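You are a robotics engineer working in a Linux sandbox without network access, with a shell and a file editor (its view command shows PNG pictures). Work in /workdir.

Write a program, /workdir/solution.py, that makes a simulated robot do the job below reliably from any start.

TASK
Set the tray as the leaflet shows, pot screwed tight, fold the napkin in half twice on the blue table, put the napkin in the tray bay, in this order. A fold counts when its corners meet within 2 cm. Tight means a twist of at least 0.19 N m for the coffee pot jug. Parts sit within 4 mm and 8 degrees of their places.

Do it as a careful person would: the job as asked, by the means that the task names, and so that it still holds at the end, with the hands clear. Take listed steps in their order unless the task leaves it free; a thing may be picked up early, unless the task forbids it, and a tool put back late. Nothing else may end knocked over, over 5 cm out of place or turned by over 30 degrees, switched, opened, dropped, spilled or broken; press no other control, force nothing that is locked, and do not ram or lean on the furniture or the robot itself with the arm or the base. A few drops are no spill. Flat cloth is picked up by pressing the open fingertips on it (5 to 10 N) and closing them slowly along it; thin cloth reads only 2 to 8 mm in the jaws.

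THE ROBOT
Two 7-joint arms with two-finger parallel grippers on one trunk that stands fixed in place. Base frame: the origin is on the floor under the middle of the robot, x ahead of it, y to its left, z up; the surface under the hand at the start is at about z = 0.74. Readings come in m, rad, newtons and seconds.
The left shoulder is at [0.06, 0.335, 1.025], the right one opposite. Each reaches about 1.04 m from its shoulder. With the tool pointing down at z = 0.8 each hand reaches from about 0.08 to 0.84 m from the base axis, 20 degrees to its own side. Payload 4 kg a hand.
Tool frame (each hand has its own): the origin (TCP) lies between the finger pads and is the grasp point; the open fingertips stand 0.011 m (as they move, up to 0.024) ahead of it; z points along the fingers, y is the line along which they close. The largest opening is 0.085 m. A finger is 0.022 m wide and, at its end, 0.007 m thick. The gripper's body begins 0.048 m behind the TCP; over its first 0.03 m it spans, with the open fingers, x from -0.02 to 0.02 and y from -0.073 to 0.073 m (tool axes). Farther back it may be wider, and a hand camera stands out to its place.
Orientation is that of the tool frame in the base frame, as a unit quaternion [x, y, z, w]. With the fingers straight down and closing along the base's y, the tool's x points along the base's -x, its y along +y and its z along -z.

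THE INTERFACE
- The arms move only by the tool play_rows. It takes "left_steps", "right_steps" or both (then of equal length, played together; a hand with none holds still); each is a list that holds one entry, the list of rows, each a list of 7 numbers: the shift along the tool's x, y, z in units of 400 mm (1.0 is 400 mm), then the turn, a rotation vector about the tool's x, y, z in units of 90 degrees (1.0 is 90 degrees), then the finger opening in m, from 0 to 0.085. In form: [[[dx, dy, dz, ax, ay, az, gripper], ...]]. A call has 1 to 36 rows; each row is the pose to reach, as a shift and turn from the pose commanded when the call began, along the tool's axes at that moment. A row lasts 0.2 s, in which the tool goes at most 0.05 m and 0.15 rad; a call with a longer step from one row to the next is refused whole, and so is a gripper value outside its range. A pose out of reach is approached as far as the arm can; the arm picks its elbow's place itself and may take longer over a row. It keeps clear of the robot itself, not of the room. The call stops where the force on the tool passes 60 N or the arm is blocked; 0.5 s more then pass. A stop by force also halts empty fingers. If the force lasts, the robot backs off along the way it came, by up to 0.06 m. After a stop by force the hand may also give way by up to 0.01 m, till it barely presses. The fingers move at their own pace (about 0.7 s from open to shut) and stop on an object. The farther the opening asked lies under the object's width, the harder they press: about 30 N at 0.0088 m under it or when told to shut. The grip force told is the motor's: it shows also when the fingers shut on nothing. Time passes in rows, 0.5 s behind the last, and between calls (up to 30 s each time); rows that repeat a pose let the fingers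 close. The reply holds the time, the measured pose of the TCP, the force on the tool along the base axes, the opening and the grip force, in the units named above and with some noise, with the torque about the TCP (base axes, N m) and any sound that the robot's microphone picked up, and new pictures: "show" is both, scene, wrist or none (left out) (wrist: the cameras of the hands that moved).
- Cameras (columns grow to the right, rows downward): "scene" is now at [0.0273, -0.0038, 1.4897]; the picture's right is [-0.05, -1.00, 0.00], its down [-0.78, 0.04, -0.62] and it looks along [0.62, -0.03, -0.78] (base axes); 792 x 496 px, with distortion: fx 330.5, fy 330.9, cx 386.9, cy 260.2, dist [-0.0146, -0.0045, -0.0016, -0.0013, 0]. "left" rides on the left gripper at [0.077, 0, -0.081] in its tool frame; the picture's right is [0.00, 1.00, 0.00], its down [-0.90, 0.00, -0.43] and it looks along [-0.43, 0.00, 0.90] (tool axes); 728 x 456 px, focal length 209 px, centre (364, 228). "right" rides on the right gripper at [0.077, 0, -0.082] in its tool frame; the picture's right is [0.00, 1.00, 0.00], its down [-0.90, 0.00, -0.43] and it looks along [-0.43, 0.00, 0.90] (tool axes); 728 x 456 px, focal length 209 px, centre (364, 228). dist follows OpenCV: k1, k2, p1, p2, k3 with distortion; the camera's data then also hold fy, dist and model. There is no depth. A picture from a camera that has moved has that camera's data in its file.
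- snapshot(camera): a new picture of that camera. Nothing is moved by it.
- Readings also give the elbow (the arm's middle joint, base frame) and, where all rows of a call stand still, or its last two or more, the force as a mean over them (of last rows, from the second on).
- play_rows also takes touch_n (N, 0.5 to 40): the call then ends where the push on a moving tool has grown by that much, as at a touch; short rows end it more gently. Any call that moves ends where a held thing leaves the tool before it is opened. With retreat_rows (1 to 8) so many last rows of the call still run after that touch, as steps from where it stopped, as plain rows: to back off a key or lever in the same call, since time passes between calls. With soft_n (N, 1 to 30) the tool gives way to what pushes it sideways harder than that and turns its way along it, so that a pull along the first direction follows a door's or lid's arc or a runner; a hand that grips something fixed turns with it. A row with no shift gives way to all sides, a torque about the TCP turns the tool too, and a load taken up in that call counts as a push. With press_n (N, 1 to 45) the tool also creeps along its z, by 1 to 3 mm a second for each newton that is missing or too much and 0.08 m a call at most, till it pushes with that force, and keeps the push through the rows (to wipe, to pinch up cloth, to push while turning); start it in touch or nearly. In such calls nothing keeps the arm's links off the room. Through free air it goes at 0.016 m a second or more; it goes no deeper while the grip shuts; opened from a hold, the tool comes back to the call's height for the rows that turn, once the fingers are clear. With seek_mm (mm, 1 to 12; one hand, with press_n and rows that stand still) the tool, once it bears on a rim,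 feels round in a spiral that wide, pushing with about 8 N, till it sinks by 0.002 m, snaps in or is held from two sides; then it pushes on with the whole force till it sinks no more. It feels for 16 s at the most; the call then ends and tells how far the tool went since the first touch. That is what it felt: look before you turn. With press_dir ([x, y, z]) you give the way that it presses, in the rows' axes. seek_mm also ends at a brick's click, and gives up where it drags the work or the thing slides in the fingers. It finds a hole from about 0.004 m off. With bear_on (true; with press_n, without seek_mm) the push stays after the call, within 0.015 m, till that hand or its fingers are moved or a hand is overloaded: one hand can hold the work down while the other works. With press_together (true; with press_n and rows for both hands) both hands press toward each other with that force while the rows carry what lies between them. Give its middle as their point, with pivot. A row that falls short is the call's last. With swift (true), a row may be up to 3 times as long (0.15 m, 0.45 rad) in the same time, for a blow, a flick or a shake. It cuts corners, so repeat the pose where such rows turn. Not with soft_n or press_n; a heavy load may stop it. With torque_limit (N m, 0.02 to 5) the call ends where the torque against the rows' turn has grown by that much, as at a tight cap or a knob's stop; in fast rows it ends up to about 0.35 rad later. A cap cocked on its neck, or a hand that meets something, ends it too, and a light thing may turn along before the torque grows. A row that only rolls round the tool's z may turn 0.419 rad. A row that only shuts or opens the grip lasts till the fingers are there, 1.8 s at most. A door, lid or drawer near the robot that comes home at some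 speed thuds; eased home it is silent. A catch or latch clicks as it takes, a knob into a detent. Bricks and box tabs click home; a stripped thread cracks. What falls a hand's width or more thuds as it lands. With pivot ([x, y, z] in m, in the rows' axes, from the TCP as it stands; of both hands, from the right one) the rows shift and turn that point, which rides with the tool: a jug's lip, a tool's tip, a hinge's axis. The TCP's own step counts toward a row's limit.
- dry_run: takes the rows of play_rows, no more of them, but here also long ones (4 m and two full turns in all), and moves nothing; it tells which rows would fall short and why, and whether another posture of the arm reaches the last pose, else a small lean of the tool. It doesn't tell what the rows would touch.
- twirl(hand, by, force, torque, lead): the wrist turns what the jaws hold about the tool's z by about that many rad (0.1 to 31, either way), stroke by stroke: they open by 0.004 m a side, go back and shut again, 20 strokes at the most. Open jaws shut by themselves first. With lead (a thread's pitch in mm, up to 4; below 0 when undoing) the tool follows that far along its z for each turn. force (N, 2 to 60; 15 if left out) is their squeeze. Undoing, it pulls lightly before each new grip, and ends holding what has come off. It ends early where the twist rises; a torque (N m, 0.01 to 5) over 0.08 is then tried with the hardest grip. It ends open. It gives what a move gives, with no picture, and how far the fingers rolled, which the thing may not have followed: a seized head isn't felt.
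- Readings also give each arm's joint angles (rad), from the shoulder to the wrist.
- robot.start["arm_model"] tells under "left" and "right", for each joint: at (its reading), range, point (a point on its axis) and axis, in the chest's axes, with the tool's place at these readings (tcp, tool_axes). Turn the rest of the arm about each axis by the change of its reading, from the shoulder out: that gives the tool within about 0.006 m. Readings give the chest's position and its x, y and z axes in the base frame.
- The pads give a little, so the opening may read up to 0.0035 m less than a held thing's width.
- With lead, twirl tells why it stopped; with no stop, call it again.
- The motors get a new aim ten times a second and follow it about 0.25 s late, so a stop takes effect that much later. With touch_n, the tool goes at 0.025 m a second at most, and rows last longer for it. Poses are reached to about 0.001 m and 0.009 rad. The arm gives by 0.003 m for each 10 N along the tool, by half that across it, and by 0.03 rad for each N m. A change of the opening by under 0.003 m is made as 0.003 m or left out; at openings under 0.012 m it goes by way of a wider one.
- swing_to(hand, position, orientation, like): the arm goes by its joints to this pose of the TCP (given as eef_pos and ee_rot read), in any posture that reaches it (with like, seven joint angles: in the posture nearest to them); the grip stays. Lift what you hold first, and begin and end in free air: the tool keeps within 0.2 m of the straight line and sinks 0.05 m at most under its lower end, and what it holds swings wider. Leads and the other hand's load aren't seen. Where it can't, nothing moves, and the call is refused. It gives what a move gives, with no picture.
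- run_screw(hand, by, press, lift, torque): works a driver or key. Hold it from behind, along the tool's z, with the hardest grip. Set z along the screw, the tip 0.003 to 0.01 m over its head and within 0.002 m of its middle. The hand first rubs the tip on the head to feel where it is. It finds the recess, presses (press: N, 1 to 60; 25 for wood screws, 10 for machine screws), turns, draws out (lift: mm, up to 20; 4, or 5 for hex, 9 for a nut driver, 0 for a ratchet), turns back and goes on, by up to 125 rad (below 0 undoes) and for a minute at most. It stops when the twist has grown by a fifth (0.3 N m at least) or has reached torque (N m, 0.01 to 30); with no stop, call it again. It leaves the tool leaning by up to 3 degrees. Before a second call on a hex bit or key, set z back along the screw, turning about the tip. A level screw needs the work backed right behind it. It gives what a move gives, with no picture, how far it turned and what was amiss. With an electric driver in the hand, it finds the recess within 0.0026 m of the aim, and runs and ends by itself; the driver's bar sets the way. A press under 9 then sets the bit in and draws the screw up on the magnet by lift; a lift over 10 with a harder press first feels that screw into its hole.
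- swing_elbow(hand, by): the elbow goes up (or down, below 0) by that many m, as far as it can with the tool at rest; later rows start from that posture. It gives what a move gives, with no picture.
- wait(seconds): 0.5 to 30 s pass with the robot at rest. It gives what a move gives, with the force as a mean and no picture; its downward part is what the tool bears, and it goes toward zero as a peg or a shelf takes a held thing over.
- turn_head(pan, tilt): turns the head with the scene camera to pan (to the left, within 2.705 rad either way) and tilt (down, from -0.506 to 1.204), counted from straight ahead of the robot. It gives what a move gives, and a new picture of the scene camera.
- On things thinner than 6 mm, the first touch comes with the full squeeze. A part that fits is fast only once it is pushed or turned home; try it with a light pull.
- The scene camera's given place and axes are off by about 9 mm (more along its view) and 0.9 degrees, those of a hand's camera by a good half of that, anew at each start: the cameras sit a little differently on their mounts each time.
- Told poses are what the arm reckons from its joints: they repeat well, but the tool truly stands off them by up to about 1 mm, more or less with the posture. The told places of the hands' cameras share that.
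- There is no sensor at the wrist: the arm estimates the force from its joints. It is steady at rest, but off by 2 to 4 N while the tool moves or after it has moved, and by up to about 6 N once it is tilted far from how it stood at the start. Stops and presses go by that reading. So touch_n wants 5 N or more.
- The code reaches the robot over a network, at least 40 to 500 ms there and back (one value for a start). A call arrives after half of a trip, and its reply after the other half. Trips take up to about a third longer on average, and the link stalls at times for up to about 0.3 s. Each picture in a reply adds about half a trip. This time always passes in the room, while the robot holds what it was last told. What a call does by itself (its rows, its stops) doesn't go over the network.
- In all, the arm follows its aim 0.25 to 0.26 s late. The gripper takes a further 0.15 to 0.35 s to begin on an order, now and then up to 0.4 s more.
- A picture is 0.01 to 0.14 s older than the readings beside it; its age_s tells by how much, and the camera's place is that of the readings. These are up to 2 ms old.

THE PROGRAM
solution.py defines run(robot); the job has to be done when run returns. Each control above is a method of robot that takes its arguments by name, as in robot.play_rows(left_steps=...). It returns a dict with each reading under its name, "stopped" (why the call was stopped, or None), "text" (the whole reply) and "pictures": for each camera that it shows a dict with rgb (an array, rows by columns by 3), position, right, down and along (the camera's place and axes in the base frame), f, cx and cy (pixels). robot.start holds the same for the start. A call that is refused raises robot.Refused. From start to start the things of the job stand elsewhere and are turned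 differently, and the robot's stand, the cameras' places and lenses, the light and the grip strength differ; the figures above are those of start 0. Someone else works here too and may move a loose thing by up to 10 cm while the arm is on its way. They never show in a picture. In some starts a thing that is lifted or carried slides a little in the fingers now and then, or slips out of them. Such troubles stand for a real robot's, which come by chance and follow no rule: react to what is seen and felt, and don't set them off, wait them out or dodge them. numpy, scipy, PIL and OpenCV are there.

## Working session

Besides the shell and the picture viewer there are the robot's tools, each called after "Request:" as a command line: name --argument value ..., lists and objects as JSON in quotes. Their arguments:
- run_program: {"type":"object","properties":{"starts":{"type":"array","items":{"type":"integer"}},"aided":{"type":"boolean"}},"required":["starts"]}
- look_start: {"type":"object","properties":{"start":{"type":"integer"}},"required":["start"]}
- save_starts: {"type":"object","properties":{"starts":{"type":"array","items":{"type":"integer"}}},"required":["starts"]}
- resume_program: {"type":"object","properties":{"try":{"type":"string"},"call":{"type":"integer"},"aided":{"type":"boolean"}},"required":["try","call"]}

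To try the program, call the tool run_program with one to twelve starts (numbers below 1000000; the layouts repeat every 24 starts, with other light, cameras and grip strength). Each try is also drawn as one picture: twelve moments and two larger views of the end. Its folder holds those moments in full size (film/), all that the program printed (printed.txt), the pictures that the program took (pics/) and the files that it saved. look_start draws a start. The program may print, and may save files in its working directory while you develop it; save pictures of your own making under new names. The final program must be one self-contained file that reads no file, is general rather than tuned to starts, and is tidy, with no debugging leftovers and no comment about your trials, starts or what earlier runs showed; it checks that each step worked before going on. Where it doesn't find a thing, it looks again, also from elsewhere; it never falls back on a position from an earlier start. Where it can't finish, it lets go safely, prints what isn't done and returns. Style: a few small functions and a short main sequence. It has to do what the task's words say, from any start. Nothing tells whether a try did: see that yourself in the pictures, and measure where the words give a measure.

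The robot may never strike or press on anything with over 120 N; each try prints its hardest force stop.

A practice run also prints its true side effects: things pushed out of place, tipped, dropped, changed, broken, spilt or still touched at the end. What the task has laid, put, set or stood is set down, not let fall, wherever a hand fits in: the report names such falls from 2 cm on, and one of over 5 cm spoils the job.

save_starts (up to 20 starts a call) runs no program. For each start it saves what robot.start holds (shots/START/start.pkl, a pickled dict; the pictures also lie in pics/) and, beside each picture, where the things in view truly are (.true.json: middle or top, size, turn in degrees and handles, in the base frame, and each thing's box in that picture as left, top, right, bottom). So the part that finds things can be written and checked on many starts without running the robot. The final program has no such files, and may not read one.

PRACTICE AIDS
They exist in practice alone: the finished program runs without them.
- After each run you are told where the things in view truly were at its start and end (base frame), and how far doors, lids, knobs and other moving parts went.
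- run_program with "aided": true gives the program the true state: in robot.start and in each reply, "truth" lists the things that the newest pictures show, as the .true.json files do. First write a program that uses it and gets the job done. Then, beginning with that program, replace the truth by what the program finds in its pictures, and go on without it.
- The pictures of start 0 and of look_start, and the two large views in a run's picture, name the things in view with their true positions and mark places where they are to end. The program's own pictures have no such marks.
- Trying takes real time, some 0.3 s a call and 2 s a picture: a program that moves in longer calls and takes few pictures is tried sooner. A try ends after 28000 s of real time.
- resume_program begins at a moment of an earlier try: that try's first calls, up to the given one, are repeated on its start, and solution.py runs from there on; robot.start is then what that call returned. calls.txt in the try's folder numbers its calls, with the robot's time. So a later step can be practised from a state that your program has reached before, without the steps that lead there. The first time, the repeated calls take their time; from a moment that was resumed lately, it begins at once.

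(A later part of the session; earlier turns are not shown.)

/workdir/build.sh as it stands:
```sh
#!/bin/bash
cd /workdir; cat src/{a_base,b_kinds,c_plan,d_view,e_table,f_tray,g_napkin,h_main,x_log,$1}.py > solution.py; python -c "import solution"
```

```bash
cd /workdir && ls && cat dev/exp.sh && cat src/g_napkin.py
```

```text
build.sh
dev
pics
release.sh
release_052.py
release_058.py
release_070.py
runs
shots
solution.py
src
src_old1
src_old2
src_old3
src_old4
start0
v
#!/bin/bash
cd /workdir; ./build.sh y_exp; echo "PLAN = '''$1'''" >> solution.py; python -c "import solution"
# ---------------------------------------------------------------- the napkin

def napkin_corners(views, middle, height):
    """The far left, near left, near right and far right corners of the napkin's outline; None if it does not show."""
    cells = lattice(level(middle, TABLE + height), (0.36, 0.36, 0), 0.0015)[:, :, 0]
    yellow = np.any([(tints @ [0.3, -1, -1] > 0.25) & (tints[..., 2] < -0.5)
                     for tints in (view.tints(cells) for view in views)], 0)
    cloth = cells[largest_patch(ndimage.binary_closing(ndimage.binary_opening(yellow), np.ones((13, 13))))]
    if len(cloth) < 3000:
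        return None
    heading = wrap(np.radians(cv2.minAreaRect(np.float32(cloth[:, :2]))[2]), np.pi / 2)
    corners = []
    for ways in toward(heading + np.pi / 2 * np.add.outer(range(4), [0, 1])):
        spans = cloth @ ways.T
        near = abs(spans - spans[spans.sum(1).argmax()]).max(1) < 0.025
        corners.append((spans[near].max(0) + 0.0005) @ ways)
    return np.array(corners)


def find_napkin(arms, middle, height=0.002):
    """The napkin's corners as these hands see them, from where they are or else from farther off."""
    for _ in range(3):
        corners = napkin_corners([View(arm) for arm in arms], middle, height)
        if corners is not None:
            return corners
        move({arm: [(arm.p + 0.05 * UP - 0.03 * X, arm.R, arm.grip)] for arm in arms})
    raise Failed("the napkin is not to be seen")


def by_tips(tips, axes, grips):
    """The tool's poses that put its fingertips at these places, with the same or as many axes and openings."""
    tips = np.reshape(tips, (-1, 3))
    axes, grips = np.broadcast_to(axes, (len(tips), 3, 3)), np.broadcast_to(grips, len(tips))
    return [(tip - R[:, 2] * tip_reach(grip), R, grip) for tip, R, grip in zip(tips, axes, grips)]


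def slide_napkin(arm, table, corners, goal):
    """Presses the open fingertips on the flat napkin and draws it to the goal, square to the table."""
    middle, yaw = corners.mean(0), bearing(corners[0] + corners[3] - corners[1] - corners[2])
    lead = 0.11 * unit(goal - middle)
    R = facing(wrap(bearing(lead) + 0.8, np.pi) - 0.8, 0)
    travel(arm, *by_tips(middle + lead + 0.79 * UP, R, OPEN)[0], table.posts())
    arm.go(arm.p - (arm.tip[2] - 0.745) * UP, step=0.02)
    move({arm: [(arm.p, arm.R, OPEN)] * 3}, press_n=5)
    shares = line(0, 1, 30)
    spins = turn(-yaw * np.outer(shares, UP))
    tips = middle + np.outer(shares, goal - middle) + spins @ (arm.tip - middle)
    move({arm: by_tips(tips, spins @ arm.R, OPEN)}, press_n=5)
    arm.go(arm.p + 0.05 * UP)


def pinch(spots):
    """Pinches up flat cloth with both hands at once. True if both hold it."""
    for rises in ([0.035], [0.022, 0.012, 0.003, 0.001, 0]):
        move({arm: by_tips(spot + np.outer(np.add(rises, 0.742 + 0.011 * abs(R[2, 0])), UP), R, 0.042)
              for arm, (spot, R) in spots.items()})
    widths = [0.042] * 3 + [*line(0.042, 0.012, 9)] + [0.0] * 2
    move({arm: [(arm.p, arm.R, width) for width in widths] for arm in spots}, press_n=7)
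    log('pinch', np.array([arm.width for arm in spots]))
    return all(0.001 < arm.width < 0.007 for arm in spots)


def hoist(arms, shift, spin, count):
    """Lifts held cloth, straight up at first."""
    shares = line(0, 1, count)[:, None]
    move({arm: by_tips(arm.tip + shift * shares ** [2, 2, 1], turn(spin * shares) @ arm.R, 0) for arm in arms})


def lay(arms, way, hang, floor, last):
    """Lays down cloth that hangs so far from the hands, drawing it out along the way, to the height `last`."""
    first = arms[0].tip[2] - floor
    curve = np.r_[line([0, first], [0.01, hang + 0.008], 2), line([0.01, hang + 0.008], [0.055, hang - 0.016], 5),
                  line([0.055, hang - 0.016], [sweep_of(hang, last), last], 12)]
    move({arm: by_tips(level(arm.tip, floor) + curve @ [way, UP], arm.R, 0) for arm in arms})


def sweep_of(hang, last):
    """How far the hands go along the table while they lay down cloth that hangs so far."""
    return 0.055 + 1.12 * (hang - 0.016 - last)


def let_go(arms, opening=0.024):
    """Opens the fingers a little and draws them off the cloth."""
    poses = {}
    for arm in arms:
        back = arm.tip - 0.035 * arm.R[:, 2]
        tips = [*[arm.tip] * 4, *line(arm.tip, back, 3), back + 0.06 * UP - 0.03 * X]
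        poses[arm] = by_tips(tips, arm.R, [0.012, 0.018] + [opening] * 6)
    move(poses)


def sideways(heading, side, lean=0.6):
    """Tool axes with the fingers tipped toward the heading, one under the other, and the camera to that side."""
    return frame(toward(heading + side * np.pi / 2), lean * toward(heading))


def scoop(arm, edge, y, heading, side, layers):
    """Grips all the layers of cloth that hang over the table's edge at this y, with one finger under them."""
    way, R = toward(heading), sideways(heading, side)
    across = R[:, 1] * np.sign(R[2, 1])
    under = np.array([edge - 0.002 - 0.011 * abs(way[1]), y, TABLE])
    out, low, high, half = under - 0.045 * way, -0.03 * UP, 0.005 * UP, across * OPEN / 2
    move({arm: by_tips(out + 0.02 * UP + half, R, OPEN)})
    for further in (0.002, 0.007, 0.012):
        bite = under + high + (0.002 * layers + further) * way
        tips = np.r_[line(arm.tip - half, out + low, 3), line(out + low, under + low, 3),
                     line(under + low, under + high, 5), line(under + high, bite, 3)]
        move({arm: by_tips(tips + half, R, OPEN)})
        widths = np.r_[np.linspace(0.075, 0.012, 8), 0, 0]
        move({arm: by_tips(bite + np.outer([OPEN, *widths[:-1]], across / 2), R, widths)})
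        log('scooped', np.array([arm.width]))
        if 0.0007 * layers < arm.width < 0.008:
            return
        widths = line(0.003, OPEN, 8)
        move({arm: by_tips(bite + np.outer(widths, across / 2), R, widths) + by_tips(under + high + half, R, OPEN)})
    raise Failed("the napkin's corners could not be gripped")


def pat(arm, spot, R):
    """Presses the folded napkin flat near its corners, lightly and with closed fingertips."""
    move({arm: by_tips([spot + 0.06 * UP, spot + 0.02 * UP], R, 0)})
    move({arm: by_tips(spot + 0.003 * UP, R, 0)}, step=0.006)
    arm.go(press_n=4)
    log('pat', arm.tip - spot, arm.force)
    arm.go(arm.p + 0.04 * UP, step=0.01)


def check_size(corners, depth, width, what):
    sides = norm(corners - np.roll(corners, -1, 0))
    if abs(sides - [depth, width] * 2).max() > 0.035:
        raise Failed(what)


def flip(ends):
    """Turns the held end of the strip over, each hand rolling half a turn on its way to its end (tip, axes)."""
    rows, poses = np.arange(1, 37)[:, None], {}
    marks = [0, 3, 12, 25, 28, 34, 36]
    roll, gone = np.interp(rows, [0, 25], [0, np.pi]), np.interp(rows, marks, [0, 0.07, 0.24, 0.45, 0.62, 0.96, 1])
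    rise = np.interp(rows, marks, [0, 0.04, 0.075, 0.095, 0.095, 0.02, 0])
    for arm, (tip, R) in ends.items():
        axis = arm.R[:, 2] * np.sign(arm.R[0, 2])
        rest = turn_between(turn(np.pi * axis) @ arm.R, R)
        tips = arm.tip + (tip - arm.tip) * gone + rise * UP - arm.side * 0.008 * np.sin(roll) * X
        poses[arm] = by_tips(tips, turn(rest * gone) @ turn(roll * axis) @ arm.R, 0)
    return move(poses, swivel=0.149)


def edge_pinches(left, right, corners):
    """Where and how the hands pinch the middles of the napkin's left and right edges."""
    a, b = corners[:2].mean(0), corners[2:].mean(0)
    along = unit(a - b)
    near = 0.0012 * np.cross(UP, along)
    return {left: (a - 0.016 * along + near, frame(-along, 0 * X)),
            right: (b + 0.016 * along + near, frame(along, 0.2 * along))}


def take_napkin(left, right, table, goal):
    """Pinches the flat napkin at both ends of its middle line, first drawing it nearer if need be."""
    corners = table.napkin
    for arm, place in ((left, [0.5, 0.4, 1.02]), (right, [0.48, -0.08, 1.02])):
        travel(arm, np.array(place), facing(-0.8 * arm.side, 0.1), OPEN, table.posts())
        arm.swing(arm.p, facing(-1.5 * arm.side, 0.1), POSTURE[:6] + [0.8])
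    for _ in range(6):
        corners = find_napkin([left, right], corners.mean(0)); check('flat', corners)
        spots = edge_pinches(left, right, corners)
        hovers = {arm: by_tips(spot + 0.87 * UP, R, 0.042) for arm, (spot, R) in spots.items()}
        poses = [(arm, p - drop * UP, R) for arm, [(p, R, _)] in hovers.items() for drop in (0, 0.11)]
        if not all(arm.reaches(p, R) and clearances(p + hand_points(0.042) @ R.T, table.posts()).min() > 0.008
                   for arm, p, R in poses):
            slide_napkin(left, table, corners, goal)
            left.go(level(goal, 1.0) + 0.15 * Y, frame(-Y, 0 * X))
            continue
        for arm, [pose] in hovers.items():
            travel(arm, *pose, table.posts())
        corners = find_napkin([left, right], corners.mean(0)); check('hover', corners)
        if pinch(edge_pinches(left, right, corners)):
            return
        let_go([left, right], 0.042)
    raise Failed("the napkin could not be pinched up")


def fold_first(left, right, spine):
    """Lifts the napkin by its middle line and lays it down doubled, with the fold's middle at `spine`."""
    arms, span = (left, right), left.tip - right.tip
    hoist(arms, 0.1 * UP - 0.03 * X, 0 * X, 5)
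    square = turn(0.15 * Y) @ turn((np.pi / 2 - bearing(span)) * UP)
    start = spine - sweep_of(0.129, 0.008) * X + 0.912 * UP
    move({arm: by_tips(start + arm.side * norm(span) / 2 * Y, square @ arm.R, 0) for arm in arms}, step=0.025)
    lay(arms, X, 0.129, TABLE, 0.008)
    let_go([right])
    move({left: by_tips(left.tip, frame(-Y, -0.5 * X), 0)}, swivel=0.08)


def fold_second(left, right, table, spine):
    """Turns the strip's left end over onto its right end: the left hand has the fold, the right takes the corners."""
    ends = []
    for aside in (-0.205, 0.065):
        right.go(level(spine, 0.88) - 0.115 * X + aside * Y, frame(Y, 0.25 * Y))
        ends.append(find_napkin([right], spine, 0.001))
    _, held, lying, _ = corners = np.r_[ends[1][:2], ends[0][2:]]; check('strip', corners)
    check_size(corners, 0.14, 0.303, "the napkin's first fold has gone awry")
    # The nearer the table's edge, the more the hand must come in aslant to keep the arm off the trunk.
    slant = np.interp(table.edge, [0.37, 0.455], [0.25, 0.03])
    right.swing(level(spine, 0.87) - 0.16 * X, sideways(slant, -1), like=[0.7, 1.1, -0.9, 1.5, 1.7, 1.1, 2.7])
    scoop(right, table.edge, held[1] - 0.017, slant, -1, 2)
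    across = unit(held - lying)
    ahead, heading = np.cross(across, UP), 2 * bearing(across) - np.pi - slant

    def mirrored(tip, further, beyond, height):
        way = 2 * (tip - (held + lying) / 2) @ across + beyond
        return level(tip - way * across + further * ahead, TABLE + height)

    flip({left: (mirrored(left.tip, 0.001, 0.005, 0.016), frame(across, -0.25 * ahead)),
          right: (mirrored(right.tip, 0.005, -0.001, 0.014), sideways(heading, 1))})
    log('flipped', np.array([left.width, right.width]))
    aside = [*[right.tip] * 4, *line(right.tip, right.tip - 0.035 * across + 0.003 * UP, 5)]
    move({left: by_tips([left.tip] * 9, left.R, [0.012, 0.018] + [0.024] * 7), right: by_tips(aside, right.R, 0.012)})
    let_go([left, right])
    left.go(np.array([0.55, 0.4, 0.95]))
    pat(right, np.array([table.edge + 0.018, lying[1] + 0.025, TABLE]), frame(Y, 0 * X))
    right.go(level(lying, 0.92) + 0.05 * X, frame(Y, 0.25 * Y))
    corners = find_napkin([right], lying); check('square', corners)
    check_size(corners, 0.145, 0.145, "the napkin's second fold has gone awry")
    return corners


def put_in_bay(arm, table):
    """Takes the folded napkin by its four corners and lays it in the tray's bay."""
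    corners = table.napkin
    heading = bearing(corners[0] - corners[2])
    way, bay = toward(heading), level(table.bay())
    arm.swing(corners[2] - 0.02 * way + 0.86 * UP, sideways(heading, 1), like=[0.1, 1.25, -1.2, 2.3, 2.2, 1.2, -0.3])
    scoop(arm, table.edge, corners[2, 1] + 0.018, heading, 1, 4)
    hoist([arm], 0.27 * UP + 0.12 * way, 0.18 * np.cross(UP, way), 14)
    way, R = toward(table.heading + np.pi / 4), sideways(table.heading + np.pi / 4, 1, 0.42)
    start = bay + (sweep_of(0.19, 0.014) - 0.073) * way + 0.97 * UP
    move({arm: by_tips([table.edge + 0.04, bay[1], 1.0], R, 0)}, step=0.03)
    move({arm: by_tips(start, R, 0)}, step=0.02)
    lay([arm], -way, 0.19, TRAY_FLOOR, 0.014)
    let_go([arm], 0.03)
    pat(arm, table.bay() - 0.07 * way, facing(0, 0.1))
    arm.go(bay - 0.07 * X + 0.95 * UP, facing(0, 0.2), OPEN)
    corners = find_napkin([arm], bay, 0.014); check('bay', corners, bay)
    if abs((corners - bay) @ turn(table.heading * UP)).max() > 0.11:
        raise Failed("the napkin does not lie within the bay")


def fold_napkin(left, right, table):
    """Folds the napkin twice, so that its corners end just over the table's front edge."""
    spine = np.array([table.edge + 0.114, max(table.tray[1] + 0.36, 0.16), 0])
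    take_napkin(left, right, table, spine + 0.06 * X + 0.01 * Y)
    fold_first(left, right, spine)
    table.napkin = fold_second(left, right, table, spine)
```

```bash
cd /workdir && ls src dev && cat src/y_exp.py && cat dev/t5.py
```

```text
dev:
base.py
c0.py
c1.py
c2.py
c3.py
c4.py
c5.py
c6.py
c7.py
c7lib.py
c8.py
ds.py
e1.py
e2.py
e3.py
e4.py
e5.py
exp.sh
f1.py
f2.py
f3.py
f3.sh
f4.py
f5.py
g1.py
g2.py
g3.py
g4.py
geo.py
h1.py
k0.py
k1.py
k2.py
k3.py
k4.py
k5.py
k6.py
k7.py
k8.py
k9.py
kin.py
m1.py
m2.py
m3.py
meas.py
mid.sh
mont.py
off.py
p1.py
p10.py
p11.py
p12.py
p13.py
p14.py
p15.py
p1b.py
p2.py
p2b.py
p3.py
p3b.py
p4.py
p5.py
p5b.py
p6.py
p7.py
p8.py
p9.py
pm.py
q1.py
q2.py
q3.py
q4.py
q5.py
r1.py
s1.py
s2.py
s3.py
s4.py
s5.py
s6.py
s7.py
s8.py
sub.py
t1.py
t2.py
t3.py
t4.py
t5.py
tab.py
tab2.py
tab3.py

src:
a_base.py
b_kinds.py
c_plan.py
d_view.py
e_table.py
f_tray.py
g_napkin.py
h_main.py
x_aided.py
x_log.py
y_cloth.py
y_drop.py
y_exp.py
y_full.py
y_mid.py
y_quick.py
y_slip.py
y_tray.py
V = {}
def truth(arm):
    for cam in (arm.name, 'scene'):
        arm.robot.snapshot(camera=cam); t = [t for t in LAST['truth'] if t['name'] == 'napkin']
        if t: return t[0]
def probe(arm, tag):
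    t = truth(arm)
    if not t: return
    C = np.array(t['own_corners'])
    open('probe.txt', 'a').write(json.dumps(dict(tag=tag, C=C.tolist(), box=t['corners'], top=t['top_z'], order=[2, 1, 0, 3], edge=LAST['edge'], tips=[a.tip.tolist() for a in ARMS], w=[a.width for a in ARMS], V={k: np.array(v).tolist() for k, v in V.items()})) + '\n')
    return C
def spy_on(name, before=False):
    f = globals()[name]
    def g(*a, **k):
        if before: probe(ARMS[1], name + '0')
        r = f(*a, **k); probe(ARMS[1], name); return r
    globals()[name] = g
class Table:
    def __init__(s, robot):
        T = {t['name']: t for t in robot.start['truth']}
        c = T['tray bay']['top']; s.tray = np.array([c[0], c[1] + 0.082, TRAY_FLOOR]); s.edge = c[0] - 0.2655; s.heading = 0.0
        s.napkin = np.array(T['napkin']['own_corners'])[[3, 0, 1, 2]] * [1, 1, 0]
        s.p = np.array([(*t['centre'][:2], 0.04, t['centre'][2] + t['size'][2] / 2) for t in T.values() if t['name'] in TRUE.values()])
    def posts(s): return s.p
    def bay(s): return s.tray - 0.082 * Y
def find_napkin(arms, middle, height=0):
    t = truth(arms[0]); C = np.array(t['own_corners']) * [1, 1, 0]
    if t['lies_open'] > 0.9: return C[[3, 0, 1, 2]]
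    c = np.array([C[:, 0].mean() - 0.002, (C[:, 1].mean() + C[:, 1].min()) / 2, 0]); return c + 0.145 * np.array([X + Y, Y, 0 * X, X])
def check(*a): pass

def scoop(arm, edge, y, heading, side, layers):
    way, R = toward(heading), sideways(heading, side)
    across = R[:, 1] * np.sign(R[2, 1])
    under = np.array([edge - 0.002 - 0.011 * abs(way[1]), y, TABLE])
    out, low, high, half = under - 0.045 * way, -0.03 * UP, 0.005 * UP, across * OPEN / 2
    move({arm: by_tips(out + 0.02 * UP + half, R, OPEN)})
    for further in (0.002, 0.007, 0.012):
        bite = under + high + (0.002 * layers + further + (V['adv'] - 0.006) * (layers == 2)) * way
        tips = np.r_[line(arm.tip - half, out + low, 3), line(out + low, under + low, 3),
                     line(under + low, under + high, 5), line(under + high, bite, 3)]
        move({arm: by_tips(tips + half, R, OPEN)})
        widths = np.r_[np.linspace(0.075, 0.012, 8), 0, 0]
        move({arm: by_tips(bite + np.outer([OPEN, *widths[:-1]], across / 2), R, widths)})
        log('scooped', np.array([arm.width]))
        if 0.0007 * layers < arm.width < 0.008:
            return
        print('regrip', end=' ')
        widths = line(0.003, OPEN, 8)
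        move({arm: by_tips(bite + np.outer(widths, across / 2), R, widths) + by_tips(under + high + half, R, OPEN)})
    raise Failed("the napkin's corners could not be gripped")

def flip(ends):
    n = V['n']; rows, poses = np.arange(1, n + 1)[:, None] * 36 / n, {}
    roll, gone, rise = (np.interp(rows, *V[k]) for k in ('roll', 'gone', 'rise')); roll = roll * np.pi
    for arm, (tip, R) in ends.items():
        axis = arm.R[:, 2] * np.sign(arm.R[0, 2])
        rest = turn_between(turn(np.pi * axis) @ arm.R, R)
        tips = arm.tip + (tip - arm.tip) * gone + rise * UP - arm.side * V['slack'] * np.sin(roll) * X
        poses[arm] = by_tips(tips, turn(rest * gone) @ turn(roll * axis) @ arm.R, 0)
    cuts = [0, *V['stops'], n]
    for a, b in zip(cuts, cuts[1:]):
        move({arm: p[a:b] for arm, p in poses.items()}, swivel=0.149)
        if V['stops']: probe(ARMS[1], 'row%d' % b); ARMS[0].robot.snapshot(camera='left')

def fold_second(left, right, table, spine):
    slant = np.interp(table.edge, [0.37, 0.455], [0.25, 0.03])
    right.go(level(spine, 0.88) - 0.115 * X + 0.065 * Y, frame(Y, 0.25 * Y))
    right.swing(level(spine, 0.87) - 0.16 * X, sideways(slant, -1), like=[0.7, 1.1, -0.9, 1.5, 1.7, 1.1, 2.7])
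    C = probe(right, 'scoop0'); held, lying = level(C[[0, 3]].mean(0)) + [-0.001, 0.0015, 0], level(C[1:3].mean(0)) + [0.001, -0.001, 0]
    scoop(right, table.edge, held[1] - V['inset'], slant, -1, 2)
    across = unit(held - lying)
    ahead, heading = np.cross(across, UP), 2 * bearing(across) - np.pi - slant
    def mirrored(tip, further, beyond, height):
        way = 2 * (tip - (held + lying) / 2) @ across + beyond
        return level(tip - way * across + further * ahead, TABLE + height)
    lean = np.interp(table.edge, [0.355, 0.455], [0.6, V['lean']])
    flip({left: (mirrored(left.tip, *V['L']), frame(across, -0.25 * ahead)),
          right: (mirrored(right.tip, *V['R']), sideways(heading if V['head'] is None else V['head'], 1, lean))})
    dx, dy, dz, w, anchor, hold = V['ex']
    up = right.R[:, 1] * np.sign(right.R[2, 1])
    start = right.tip + anchor * (w - 0.012) / 2 * up
    end = start + dx * ahead + dy * across + dz * UP
    opens = [*line(right.tip, start, 4), start]
    aside = [*opens, *line(start, end, V['en'])]
    ws = [*line(0.012, w, 4)] + [w] * (len(aside) - 4) if w > 0.012 else w
    paths = {right: by_tips(aside, right.R, ws)}
    if not hold: paths[left] = by_tips([left.tip] * len(aside), left.R, [0.012, 0.018] + [0.024] * (len(aside) - 2))
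    move(paths); log('exit', right.width)
    if hold:
        probe(right, 'out'); right.go(right.p - 0.01 * X + 0.06 * UP); let_go([left])
    else: let_go([left, right], max(w, 0.024))
    left.go(np.array([0.55, 0.4, 0.95]))
    pat(right, np.array([table.edge + V['pat'][0], lying[1] + V['pat'][1], TABLE]), frame(Y, 0 * X))
    return find_napkin([right], lying)

M = [0, 3, 12, 25, 28, 34, 36]
V.update(ex=[0, -0.035, 0.003, 0.012, 0, 0], en=5, pat=[0.018, 0.025], head=None, inplane=0, adv=0.006, inset=0.017, lean=0.6, w=0.012, L=[0.001, 0.005, 0.016], R=[0.005, -0.001, 0.014], bay=0, n=36, stops=[], pin=None, slack=0.008,
         roll=([0, 25], [0, 1]), gone=(M, [0, 0.07, 0.24, 0.45, 0.62, 0.96, 1]), rise=(M, [0, 0.04, 0.075, 0.095, 0.095, 0.02, 0]))
for _n in ('let_go', 'flip', 'pat', 'scoop'): spy_on(_n)
ARMS = []
def run(robot):
    d = dice(robot); pick = lambda *a: a[d.integers(len(a))]
    exec(PLAN, dict(V=V, M=M, pick=pick, apex=lambda a: (M, [0, 0.04, min(a - 0.01, 0.075), a, a, 0.017, 0])))
    robot = Spy(robot); left, right = Arm(robot, 'left'), Arm(robot, 'right'); log(V); ARMS.extend([left, right])
    try:
        table = Table(robot); LAST['edge'] = table.edge
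        right.unwind(); fold_napkin(left, right, table)
        if V.get('bay'): right.go(right.p + 0.1 * UP); put_in_bay(right, table)
    except Failed as e: print('FAILED', e)
import sys, json, glob, numpy as np, itertools, collections
tags=[a for a in sys.argv[1:] if not a[0].isdigit()] or ['flip1','pat1']
rows=[]
for r in sys.argv[1:]:
  if not r[0].isdigit(): continue
  for d in sorted(glob.glob(f'runs/{r}_*')):
    try: P=[json.loads(l) for l in open(d+'/probe.txt')]
    except Exception: continue
    seen=collections.Counter(); Q={}
    for p in P: seen[p['tag']]+=1; Q[p['tag']+str(seen[p['tag']])]=p
    rows.append((d,P[0]['V'],Q))
keys=[k for k in rows[-1][1] if len({str(V.get(k)) for d,V,Q in rows})>1]
f=lambda v:'['+' '.join('%3d'%round(x) for x in v)+']'
G=collections.defaultdict(list)
for d,V,Q in rows: G[' '.join(f"{k}={V.get(k)}" for k in keys)].append((d,Q))
for g,L in sorted(G.items()):
    print(g); A=collections.defaultdict(list)
    for d,Q in L:
        s=f"  {d[5:8]} {d[-4:]}"
        if 'flip1' in Q:
            p=Q['flip1']; C=np.array(p['C'])*1000; b0=np.array(Q['scoop1']['C'])[1:3].mean(0)*1000
            s+=' len%4.0f slide'%(np.array(p['box'])[:,1].max()*1000-C[1:3,1].mean())+f((C[1:3].mean(0)-b0)[:2])
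        for t in tags:
            if t not in Q: continue
            C=np.array(Q[t]['C'])*1000; m=C[1:3].mean(0); S=max(np.linalg.norm(a-b) for a,b in itertools.combinations(C,2))
            s+=f" |{t} S{S:3.0f} {f(C[0]-m)}{f(C[3]-m)}"; A[t].append(np.r_[S,C[0]-m,C[3]-m,m[0]-Q[t]['edge']*1000])
        print(s)
    for t,v in A.items(): print('    ',t,'mean',np.round(np.mean(v,0),1),'sd',np.round(np.std(v,0),1))
```

```bash
cd /workdir && python dev/t5.py 072 flip1 let_go2 pat1 | cut -c1-260; python dev/t5.py 073 flip1 pat1 pat2 | cut -c1-260; tail -3 solution.py
```

```text
ex=[-0.03, -0.035, 0.0, 0.04, 1.0, 1.0]
  072 1210 len 136 slide[ -4   0] |flip1 S 51 [ 14  18  44][ 20  16  36] |let_go2 S 18 [ 10   2   6][ 15  -6   6] |pat1 S 18 [ 10   2   6][ 14  -6   6]
  072 1219 len 145 slide[ -2  -9] |flip1 S 50 [ 12  19  43][ 16  19  36] |let_go2 S 17 [  3   4   8][ 10   2  12] |pat1 S 17 [  6  -8   6][ 12  -2   8]
  072 1227 len 134 slide[ -2  -2] |flip1 S 51 [ 14  14  45][ 20  14  37] |let_go2 S 19 [ 14   6   8][ 12  -2   7] |pat1 S 19 [ 14   8   7][ 12  -4   7]
  072 1243 len 140 slide[ -4  -6] |flip1 S 51 [ 14  18  44][ 20  18  38] |let_go2 S 23 [  4   2  14][ 12   0  20] |pat1 S 15 [  0   6   4][ 10   2  10]
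  072 1251 len 136 slide[ -4   4] |flip1 S 51 [ 14  10  45][ 21   8  37] |let_go2 S 32 [ 14  -6  16][ 21  -4  24] |pat1 S 19 [ 10  -2   4][ 16  -4   9]
     flip1 mean [ 50.8  13.4  15.4  44.1  19.4  15.   36.7 -22.3] sd [0.5 1.  3.5 0.8 1.5 3.8 0.9 1.6]
     let_go2 mean [ 21.9   9.    1.8  10.2  14.2  -1.8  13.6 -20.5] sd [5.6 4.5 4.2 4.1 3.7 2.9 6.8 1.6]
     pat1 mean [ 17.5   7.9   1.    5.3  12.9  -2.6   8.1 -20.4] sd [1.6 4.5 5.9 1.  1.9 2.4 1.2 1.4]
ex=[-0.035, -0.035, 0.0, 0.006, 0.0, 1.0]
  072 1203 len 136 slide[ -3   2] |flip1 S 47 [ 12  10  42][ 18   9  34] |let_go2 S 17 [  6 -10   6][  5 -10  12] |pat1 S 14 [  4  -6   5][  4 -10   8]
  072 1253 len 139 slide[ -4   4] |flip1 S 47 [ 12  14  40][ 20  10  28] |let_go2 S 19 [  8  -2   2][ 12   3  12] |pat1 S 18 [  8  -3   4][ 12   4  10]
     flip1 mean [ 46.9  12.5  12.   40.5  19.    9.5  30.5 -23.5] sd [0.3 0.  2.  1.  0.5 0.5 3.  1.5]
     let_go2 mean [ 18.1   6.8  -6.    4.2   8.8  -3.5  11.8 -22.7] sd [0.7 0.8 4.  1.8 3.8 6.5 0.2 2.3]
     pat1 mean [ 15.9   5.8  -4.5   4.2   7.8  -3.    9.2 -22.7] sd [2.  1.8 1.5 0.8 3.8 7.  1.2 2.3]
ex=[-0.04, 0.0, 0.0, 0.05, 1.0, 1.0]
  072 1205 len 136 slide[ -3   2] |flip1 S 48 [ 14  12  42][ 20  12  32] |let_go2 S 21 [ 10   3   9][ 18  -5   9] |pat1 S 21 [ 10   3   4][ 18  -6   6]
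  072 1218 len 137 slide[ -4   2] |flip1 S 51 [ 14  10  46][ 22   9  37] |let_go2 S 26 [ 10  -6  12][ 18  -4  17] |pat1 S 18 [  8  -1   5][ 16  -3   8]
  072 1229 len 142 slide[ -1  -4] |flip1 S 50 [ 11  20  42][ 16  18  34] |let_go2 S 11 [  4  -4   4][  7   3   7] |pat1 S 12 [  4  -5   2][  6   3   8]
  072 1234 len 142 slide[ -2  -4] |flip1 S 46 [  8  18  41][ 12  18  36] |let_go2 S 18 [  2   2  12][  9   4  14] |pat1 S 13 [  0   8   4][  6   6   8]
  072 1258 len 140 slide[ -6   3] |flip1 S 38 [ 10   6  34][ 16   4  25] |let_go2 S 19 [  6   1  10][ 13   1  12] |pat1 S 16 [  5   2   6][ 12   0  10]
     flip1 mean [ 46.7  11.6  13.4  40.8  17.4  12.2  33.  -22.7] sd [4.8 2.2 5.  3.9 3.4 5.2 4.3 2.8]
     let_go2 mean [ 19.    6.4  -0.7   9.5  13.   -0.3  11.9 -21.3] sd [4.6 3.2 3.4 3.  4.5 3.8 3.6 2. ]
     pat1 mean [ 16.    5.4   1.3   4.5  11.4   0.1   7.7 -21.3] sd [3.3 3.7 4.2 1.3 5.  4.4 1.1 2.1]
L=[-0.006, 0.005, 0.016]
  073 1203 len 142 slide[ -2   0] |flip1 S 49 [  4  16  44][ 12  12  34] |pat1 S 13 [ -5   6   7][  2   2  10] |pat2 S 12 [ -9   6   0][ -4   2   4]
  073 1210 len 142 slide[  0  -4] |flip1 S 52 [  4  20  44][  9  18  36] |pat1 S 19 [  6 -14   3][ -2   4   6] |pat2 S 22 [  1 -16   0][ -4   5   4]
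  073 1219 len 155 slide[  1 -19] |flip1 S 55 [  2  27  46][  7  28  38] |pat1 S 13 [ -4   1   2][  0   9   8] |pat2 S 17 [ -8  -4   0][ -7  12   3]
  073 1227 len 136 slide[ -4  -2] |flip1 S 50 [  6  10  46][ 12  12  40] |pat1 S 20 [  9 -14   4][  7  -4   9] |pat2 S 23 [  8 -18   0][ -3   2   2]
  073 1243 len 143 slide[  1 -12] |flip1 S 52 [ -2  25  43][  4  24  34] |pat1 S 15 [ -5  -8   0][  0   4   7] |pat2 S 20 [ -8 -13   0][ -6   4   4]
  073 1251 len 142 slide[ -4   4] |flip1 S 53 [  8  12  46][ 16  14  36] |pat1 S 17 [  4   0   6][ 10   4  12] |pat2 S 12 [  0  -2   0][  6   2   6]
  073 1253 len 144 slide[ -2   1] |flip1 S 60 [ 10  34  44][ 12  22  34] |pat1 S 15 [ -4   0  -2][  4   2  10] |pat2 S 14 [ -6  -3   1][  4   5   7]
     flip1 mean [ 53.1   4.8  20.9  44.8  10.5  18.9  36.1 -19.7] sd [3.5 4.  8.  1.3 4.  5.7 2.1 2.2]
     pat1 mean [ 15.9   0.   -3.9   2.9   3.    3.    9.1 -19.1] sd [2.4 5.4 7.3 2.9 3.8 3.5 2.  1.3]
     pat2 mean [ 1.720e+01 -3.100e+00 -7.100e+00  1.000e-01 -2.000e+00  4.600e+00
  4.300e+00  1.935e+02] sd [4.2 5.8 8.1 0.5 4.5 3.5 1.4 2. ]
L=[0.001, 0.005, 0.016]
  073 1205 len 146 slide[ -1  -2] |flip1 S 34 [ -2   9  26][  0  14  26] |pat1 S 27 [ 13 -20   3][  5   2   9] |pat2 S 26 [  8 -20   0][  2   5   6]
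  073 1218 len 132 slide[ -3   0] |flip1 S 51 [  9  12  46][ 15  14  38] |pat1 S 27 [  2 -25  -2][  8 -17   4]
  073 1229 len 143 slide[ -1  -3] |flip1 S 50 [  4  17  43][  8  17  37] |pat1 S 14 [  4 -11   4][  6  -1   8] |pat2 S 17 [  3 -16   0][  3   1   4]
  073 1234 len 140 slide[ -3  -1] |flip1 S 40 [  0  10  36][  6  12  30] |pat1 S 18 [  3   2   8][  7  -2  14] |pat2 S 11 [ -2  -1   3][  2  -2   8]
  073 1258 len 132 slide[ -2   2] |flip1 S 49 [  6  12  44][ 11  10  38] |pat1 S 12 [  4   1   4][  6  -6   6] |pat2 S 10 [  2  -2   2][  4  -6   4]
     flip1 mean [ 44.5   3.6  12.3  39.2   8.   13.5  34.  -21.7] sd [6.7 3.9 2.7 7.4 5.1 2.1 4.9 1.7]
     pat1 mean [ 19.7   5.3 -10.7   3.3   6.5  -4.7   8.3 -19. ] sd [ 6.5  4.  10.7  3.3  0.8  6.7  3.7  1.9]
     pat2 mean [ 16.2   3.   -9.6   1.1   2.8  -0.6   5.6 194. ] sd [6.6 3.4 8.5 1.3 1.1 4.2 1.4 1.7]
        if V.get('bay'): right.go(right.p + 0.1 * UP); put_in_bay(right, table)
    except Failed as e: print('FAILED', e)
PLAN = '''V.update(rise=apex(0.084), en=10, bay=1, ex=[-0.04,0,0,0.05,1,1], R=[-0.003,-0.001,0.014], L=pick([0.001,0.005,0.016],[-0.006,0.005,0.016]))'''
```

```bash
cd /workdir && dev/exp.sh "V.update(rise=apex(pick(0.084,0.076)), en=10, bay=1, ex=[-0.04,0,0,0.05,1,1], R=[0.004,-0.001,0.014])" && tail -1 solution.py
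```

```text
PLAN = '''V.update(rise=apex(pick(0.084,0.076)), en=10, bay=1, ex=[-0.04,0,0,0.05,1,1], R=[0.004,-0.001,0.014])'''
```

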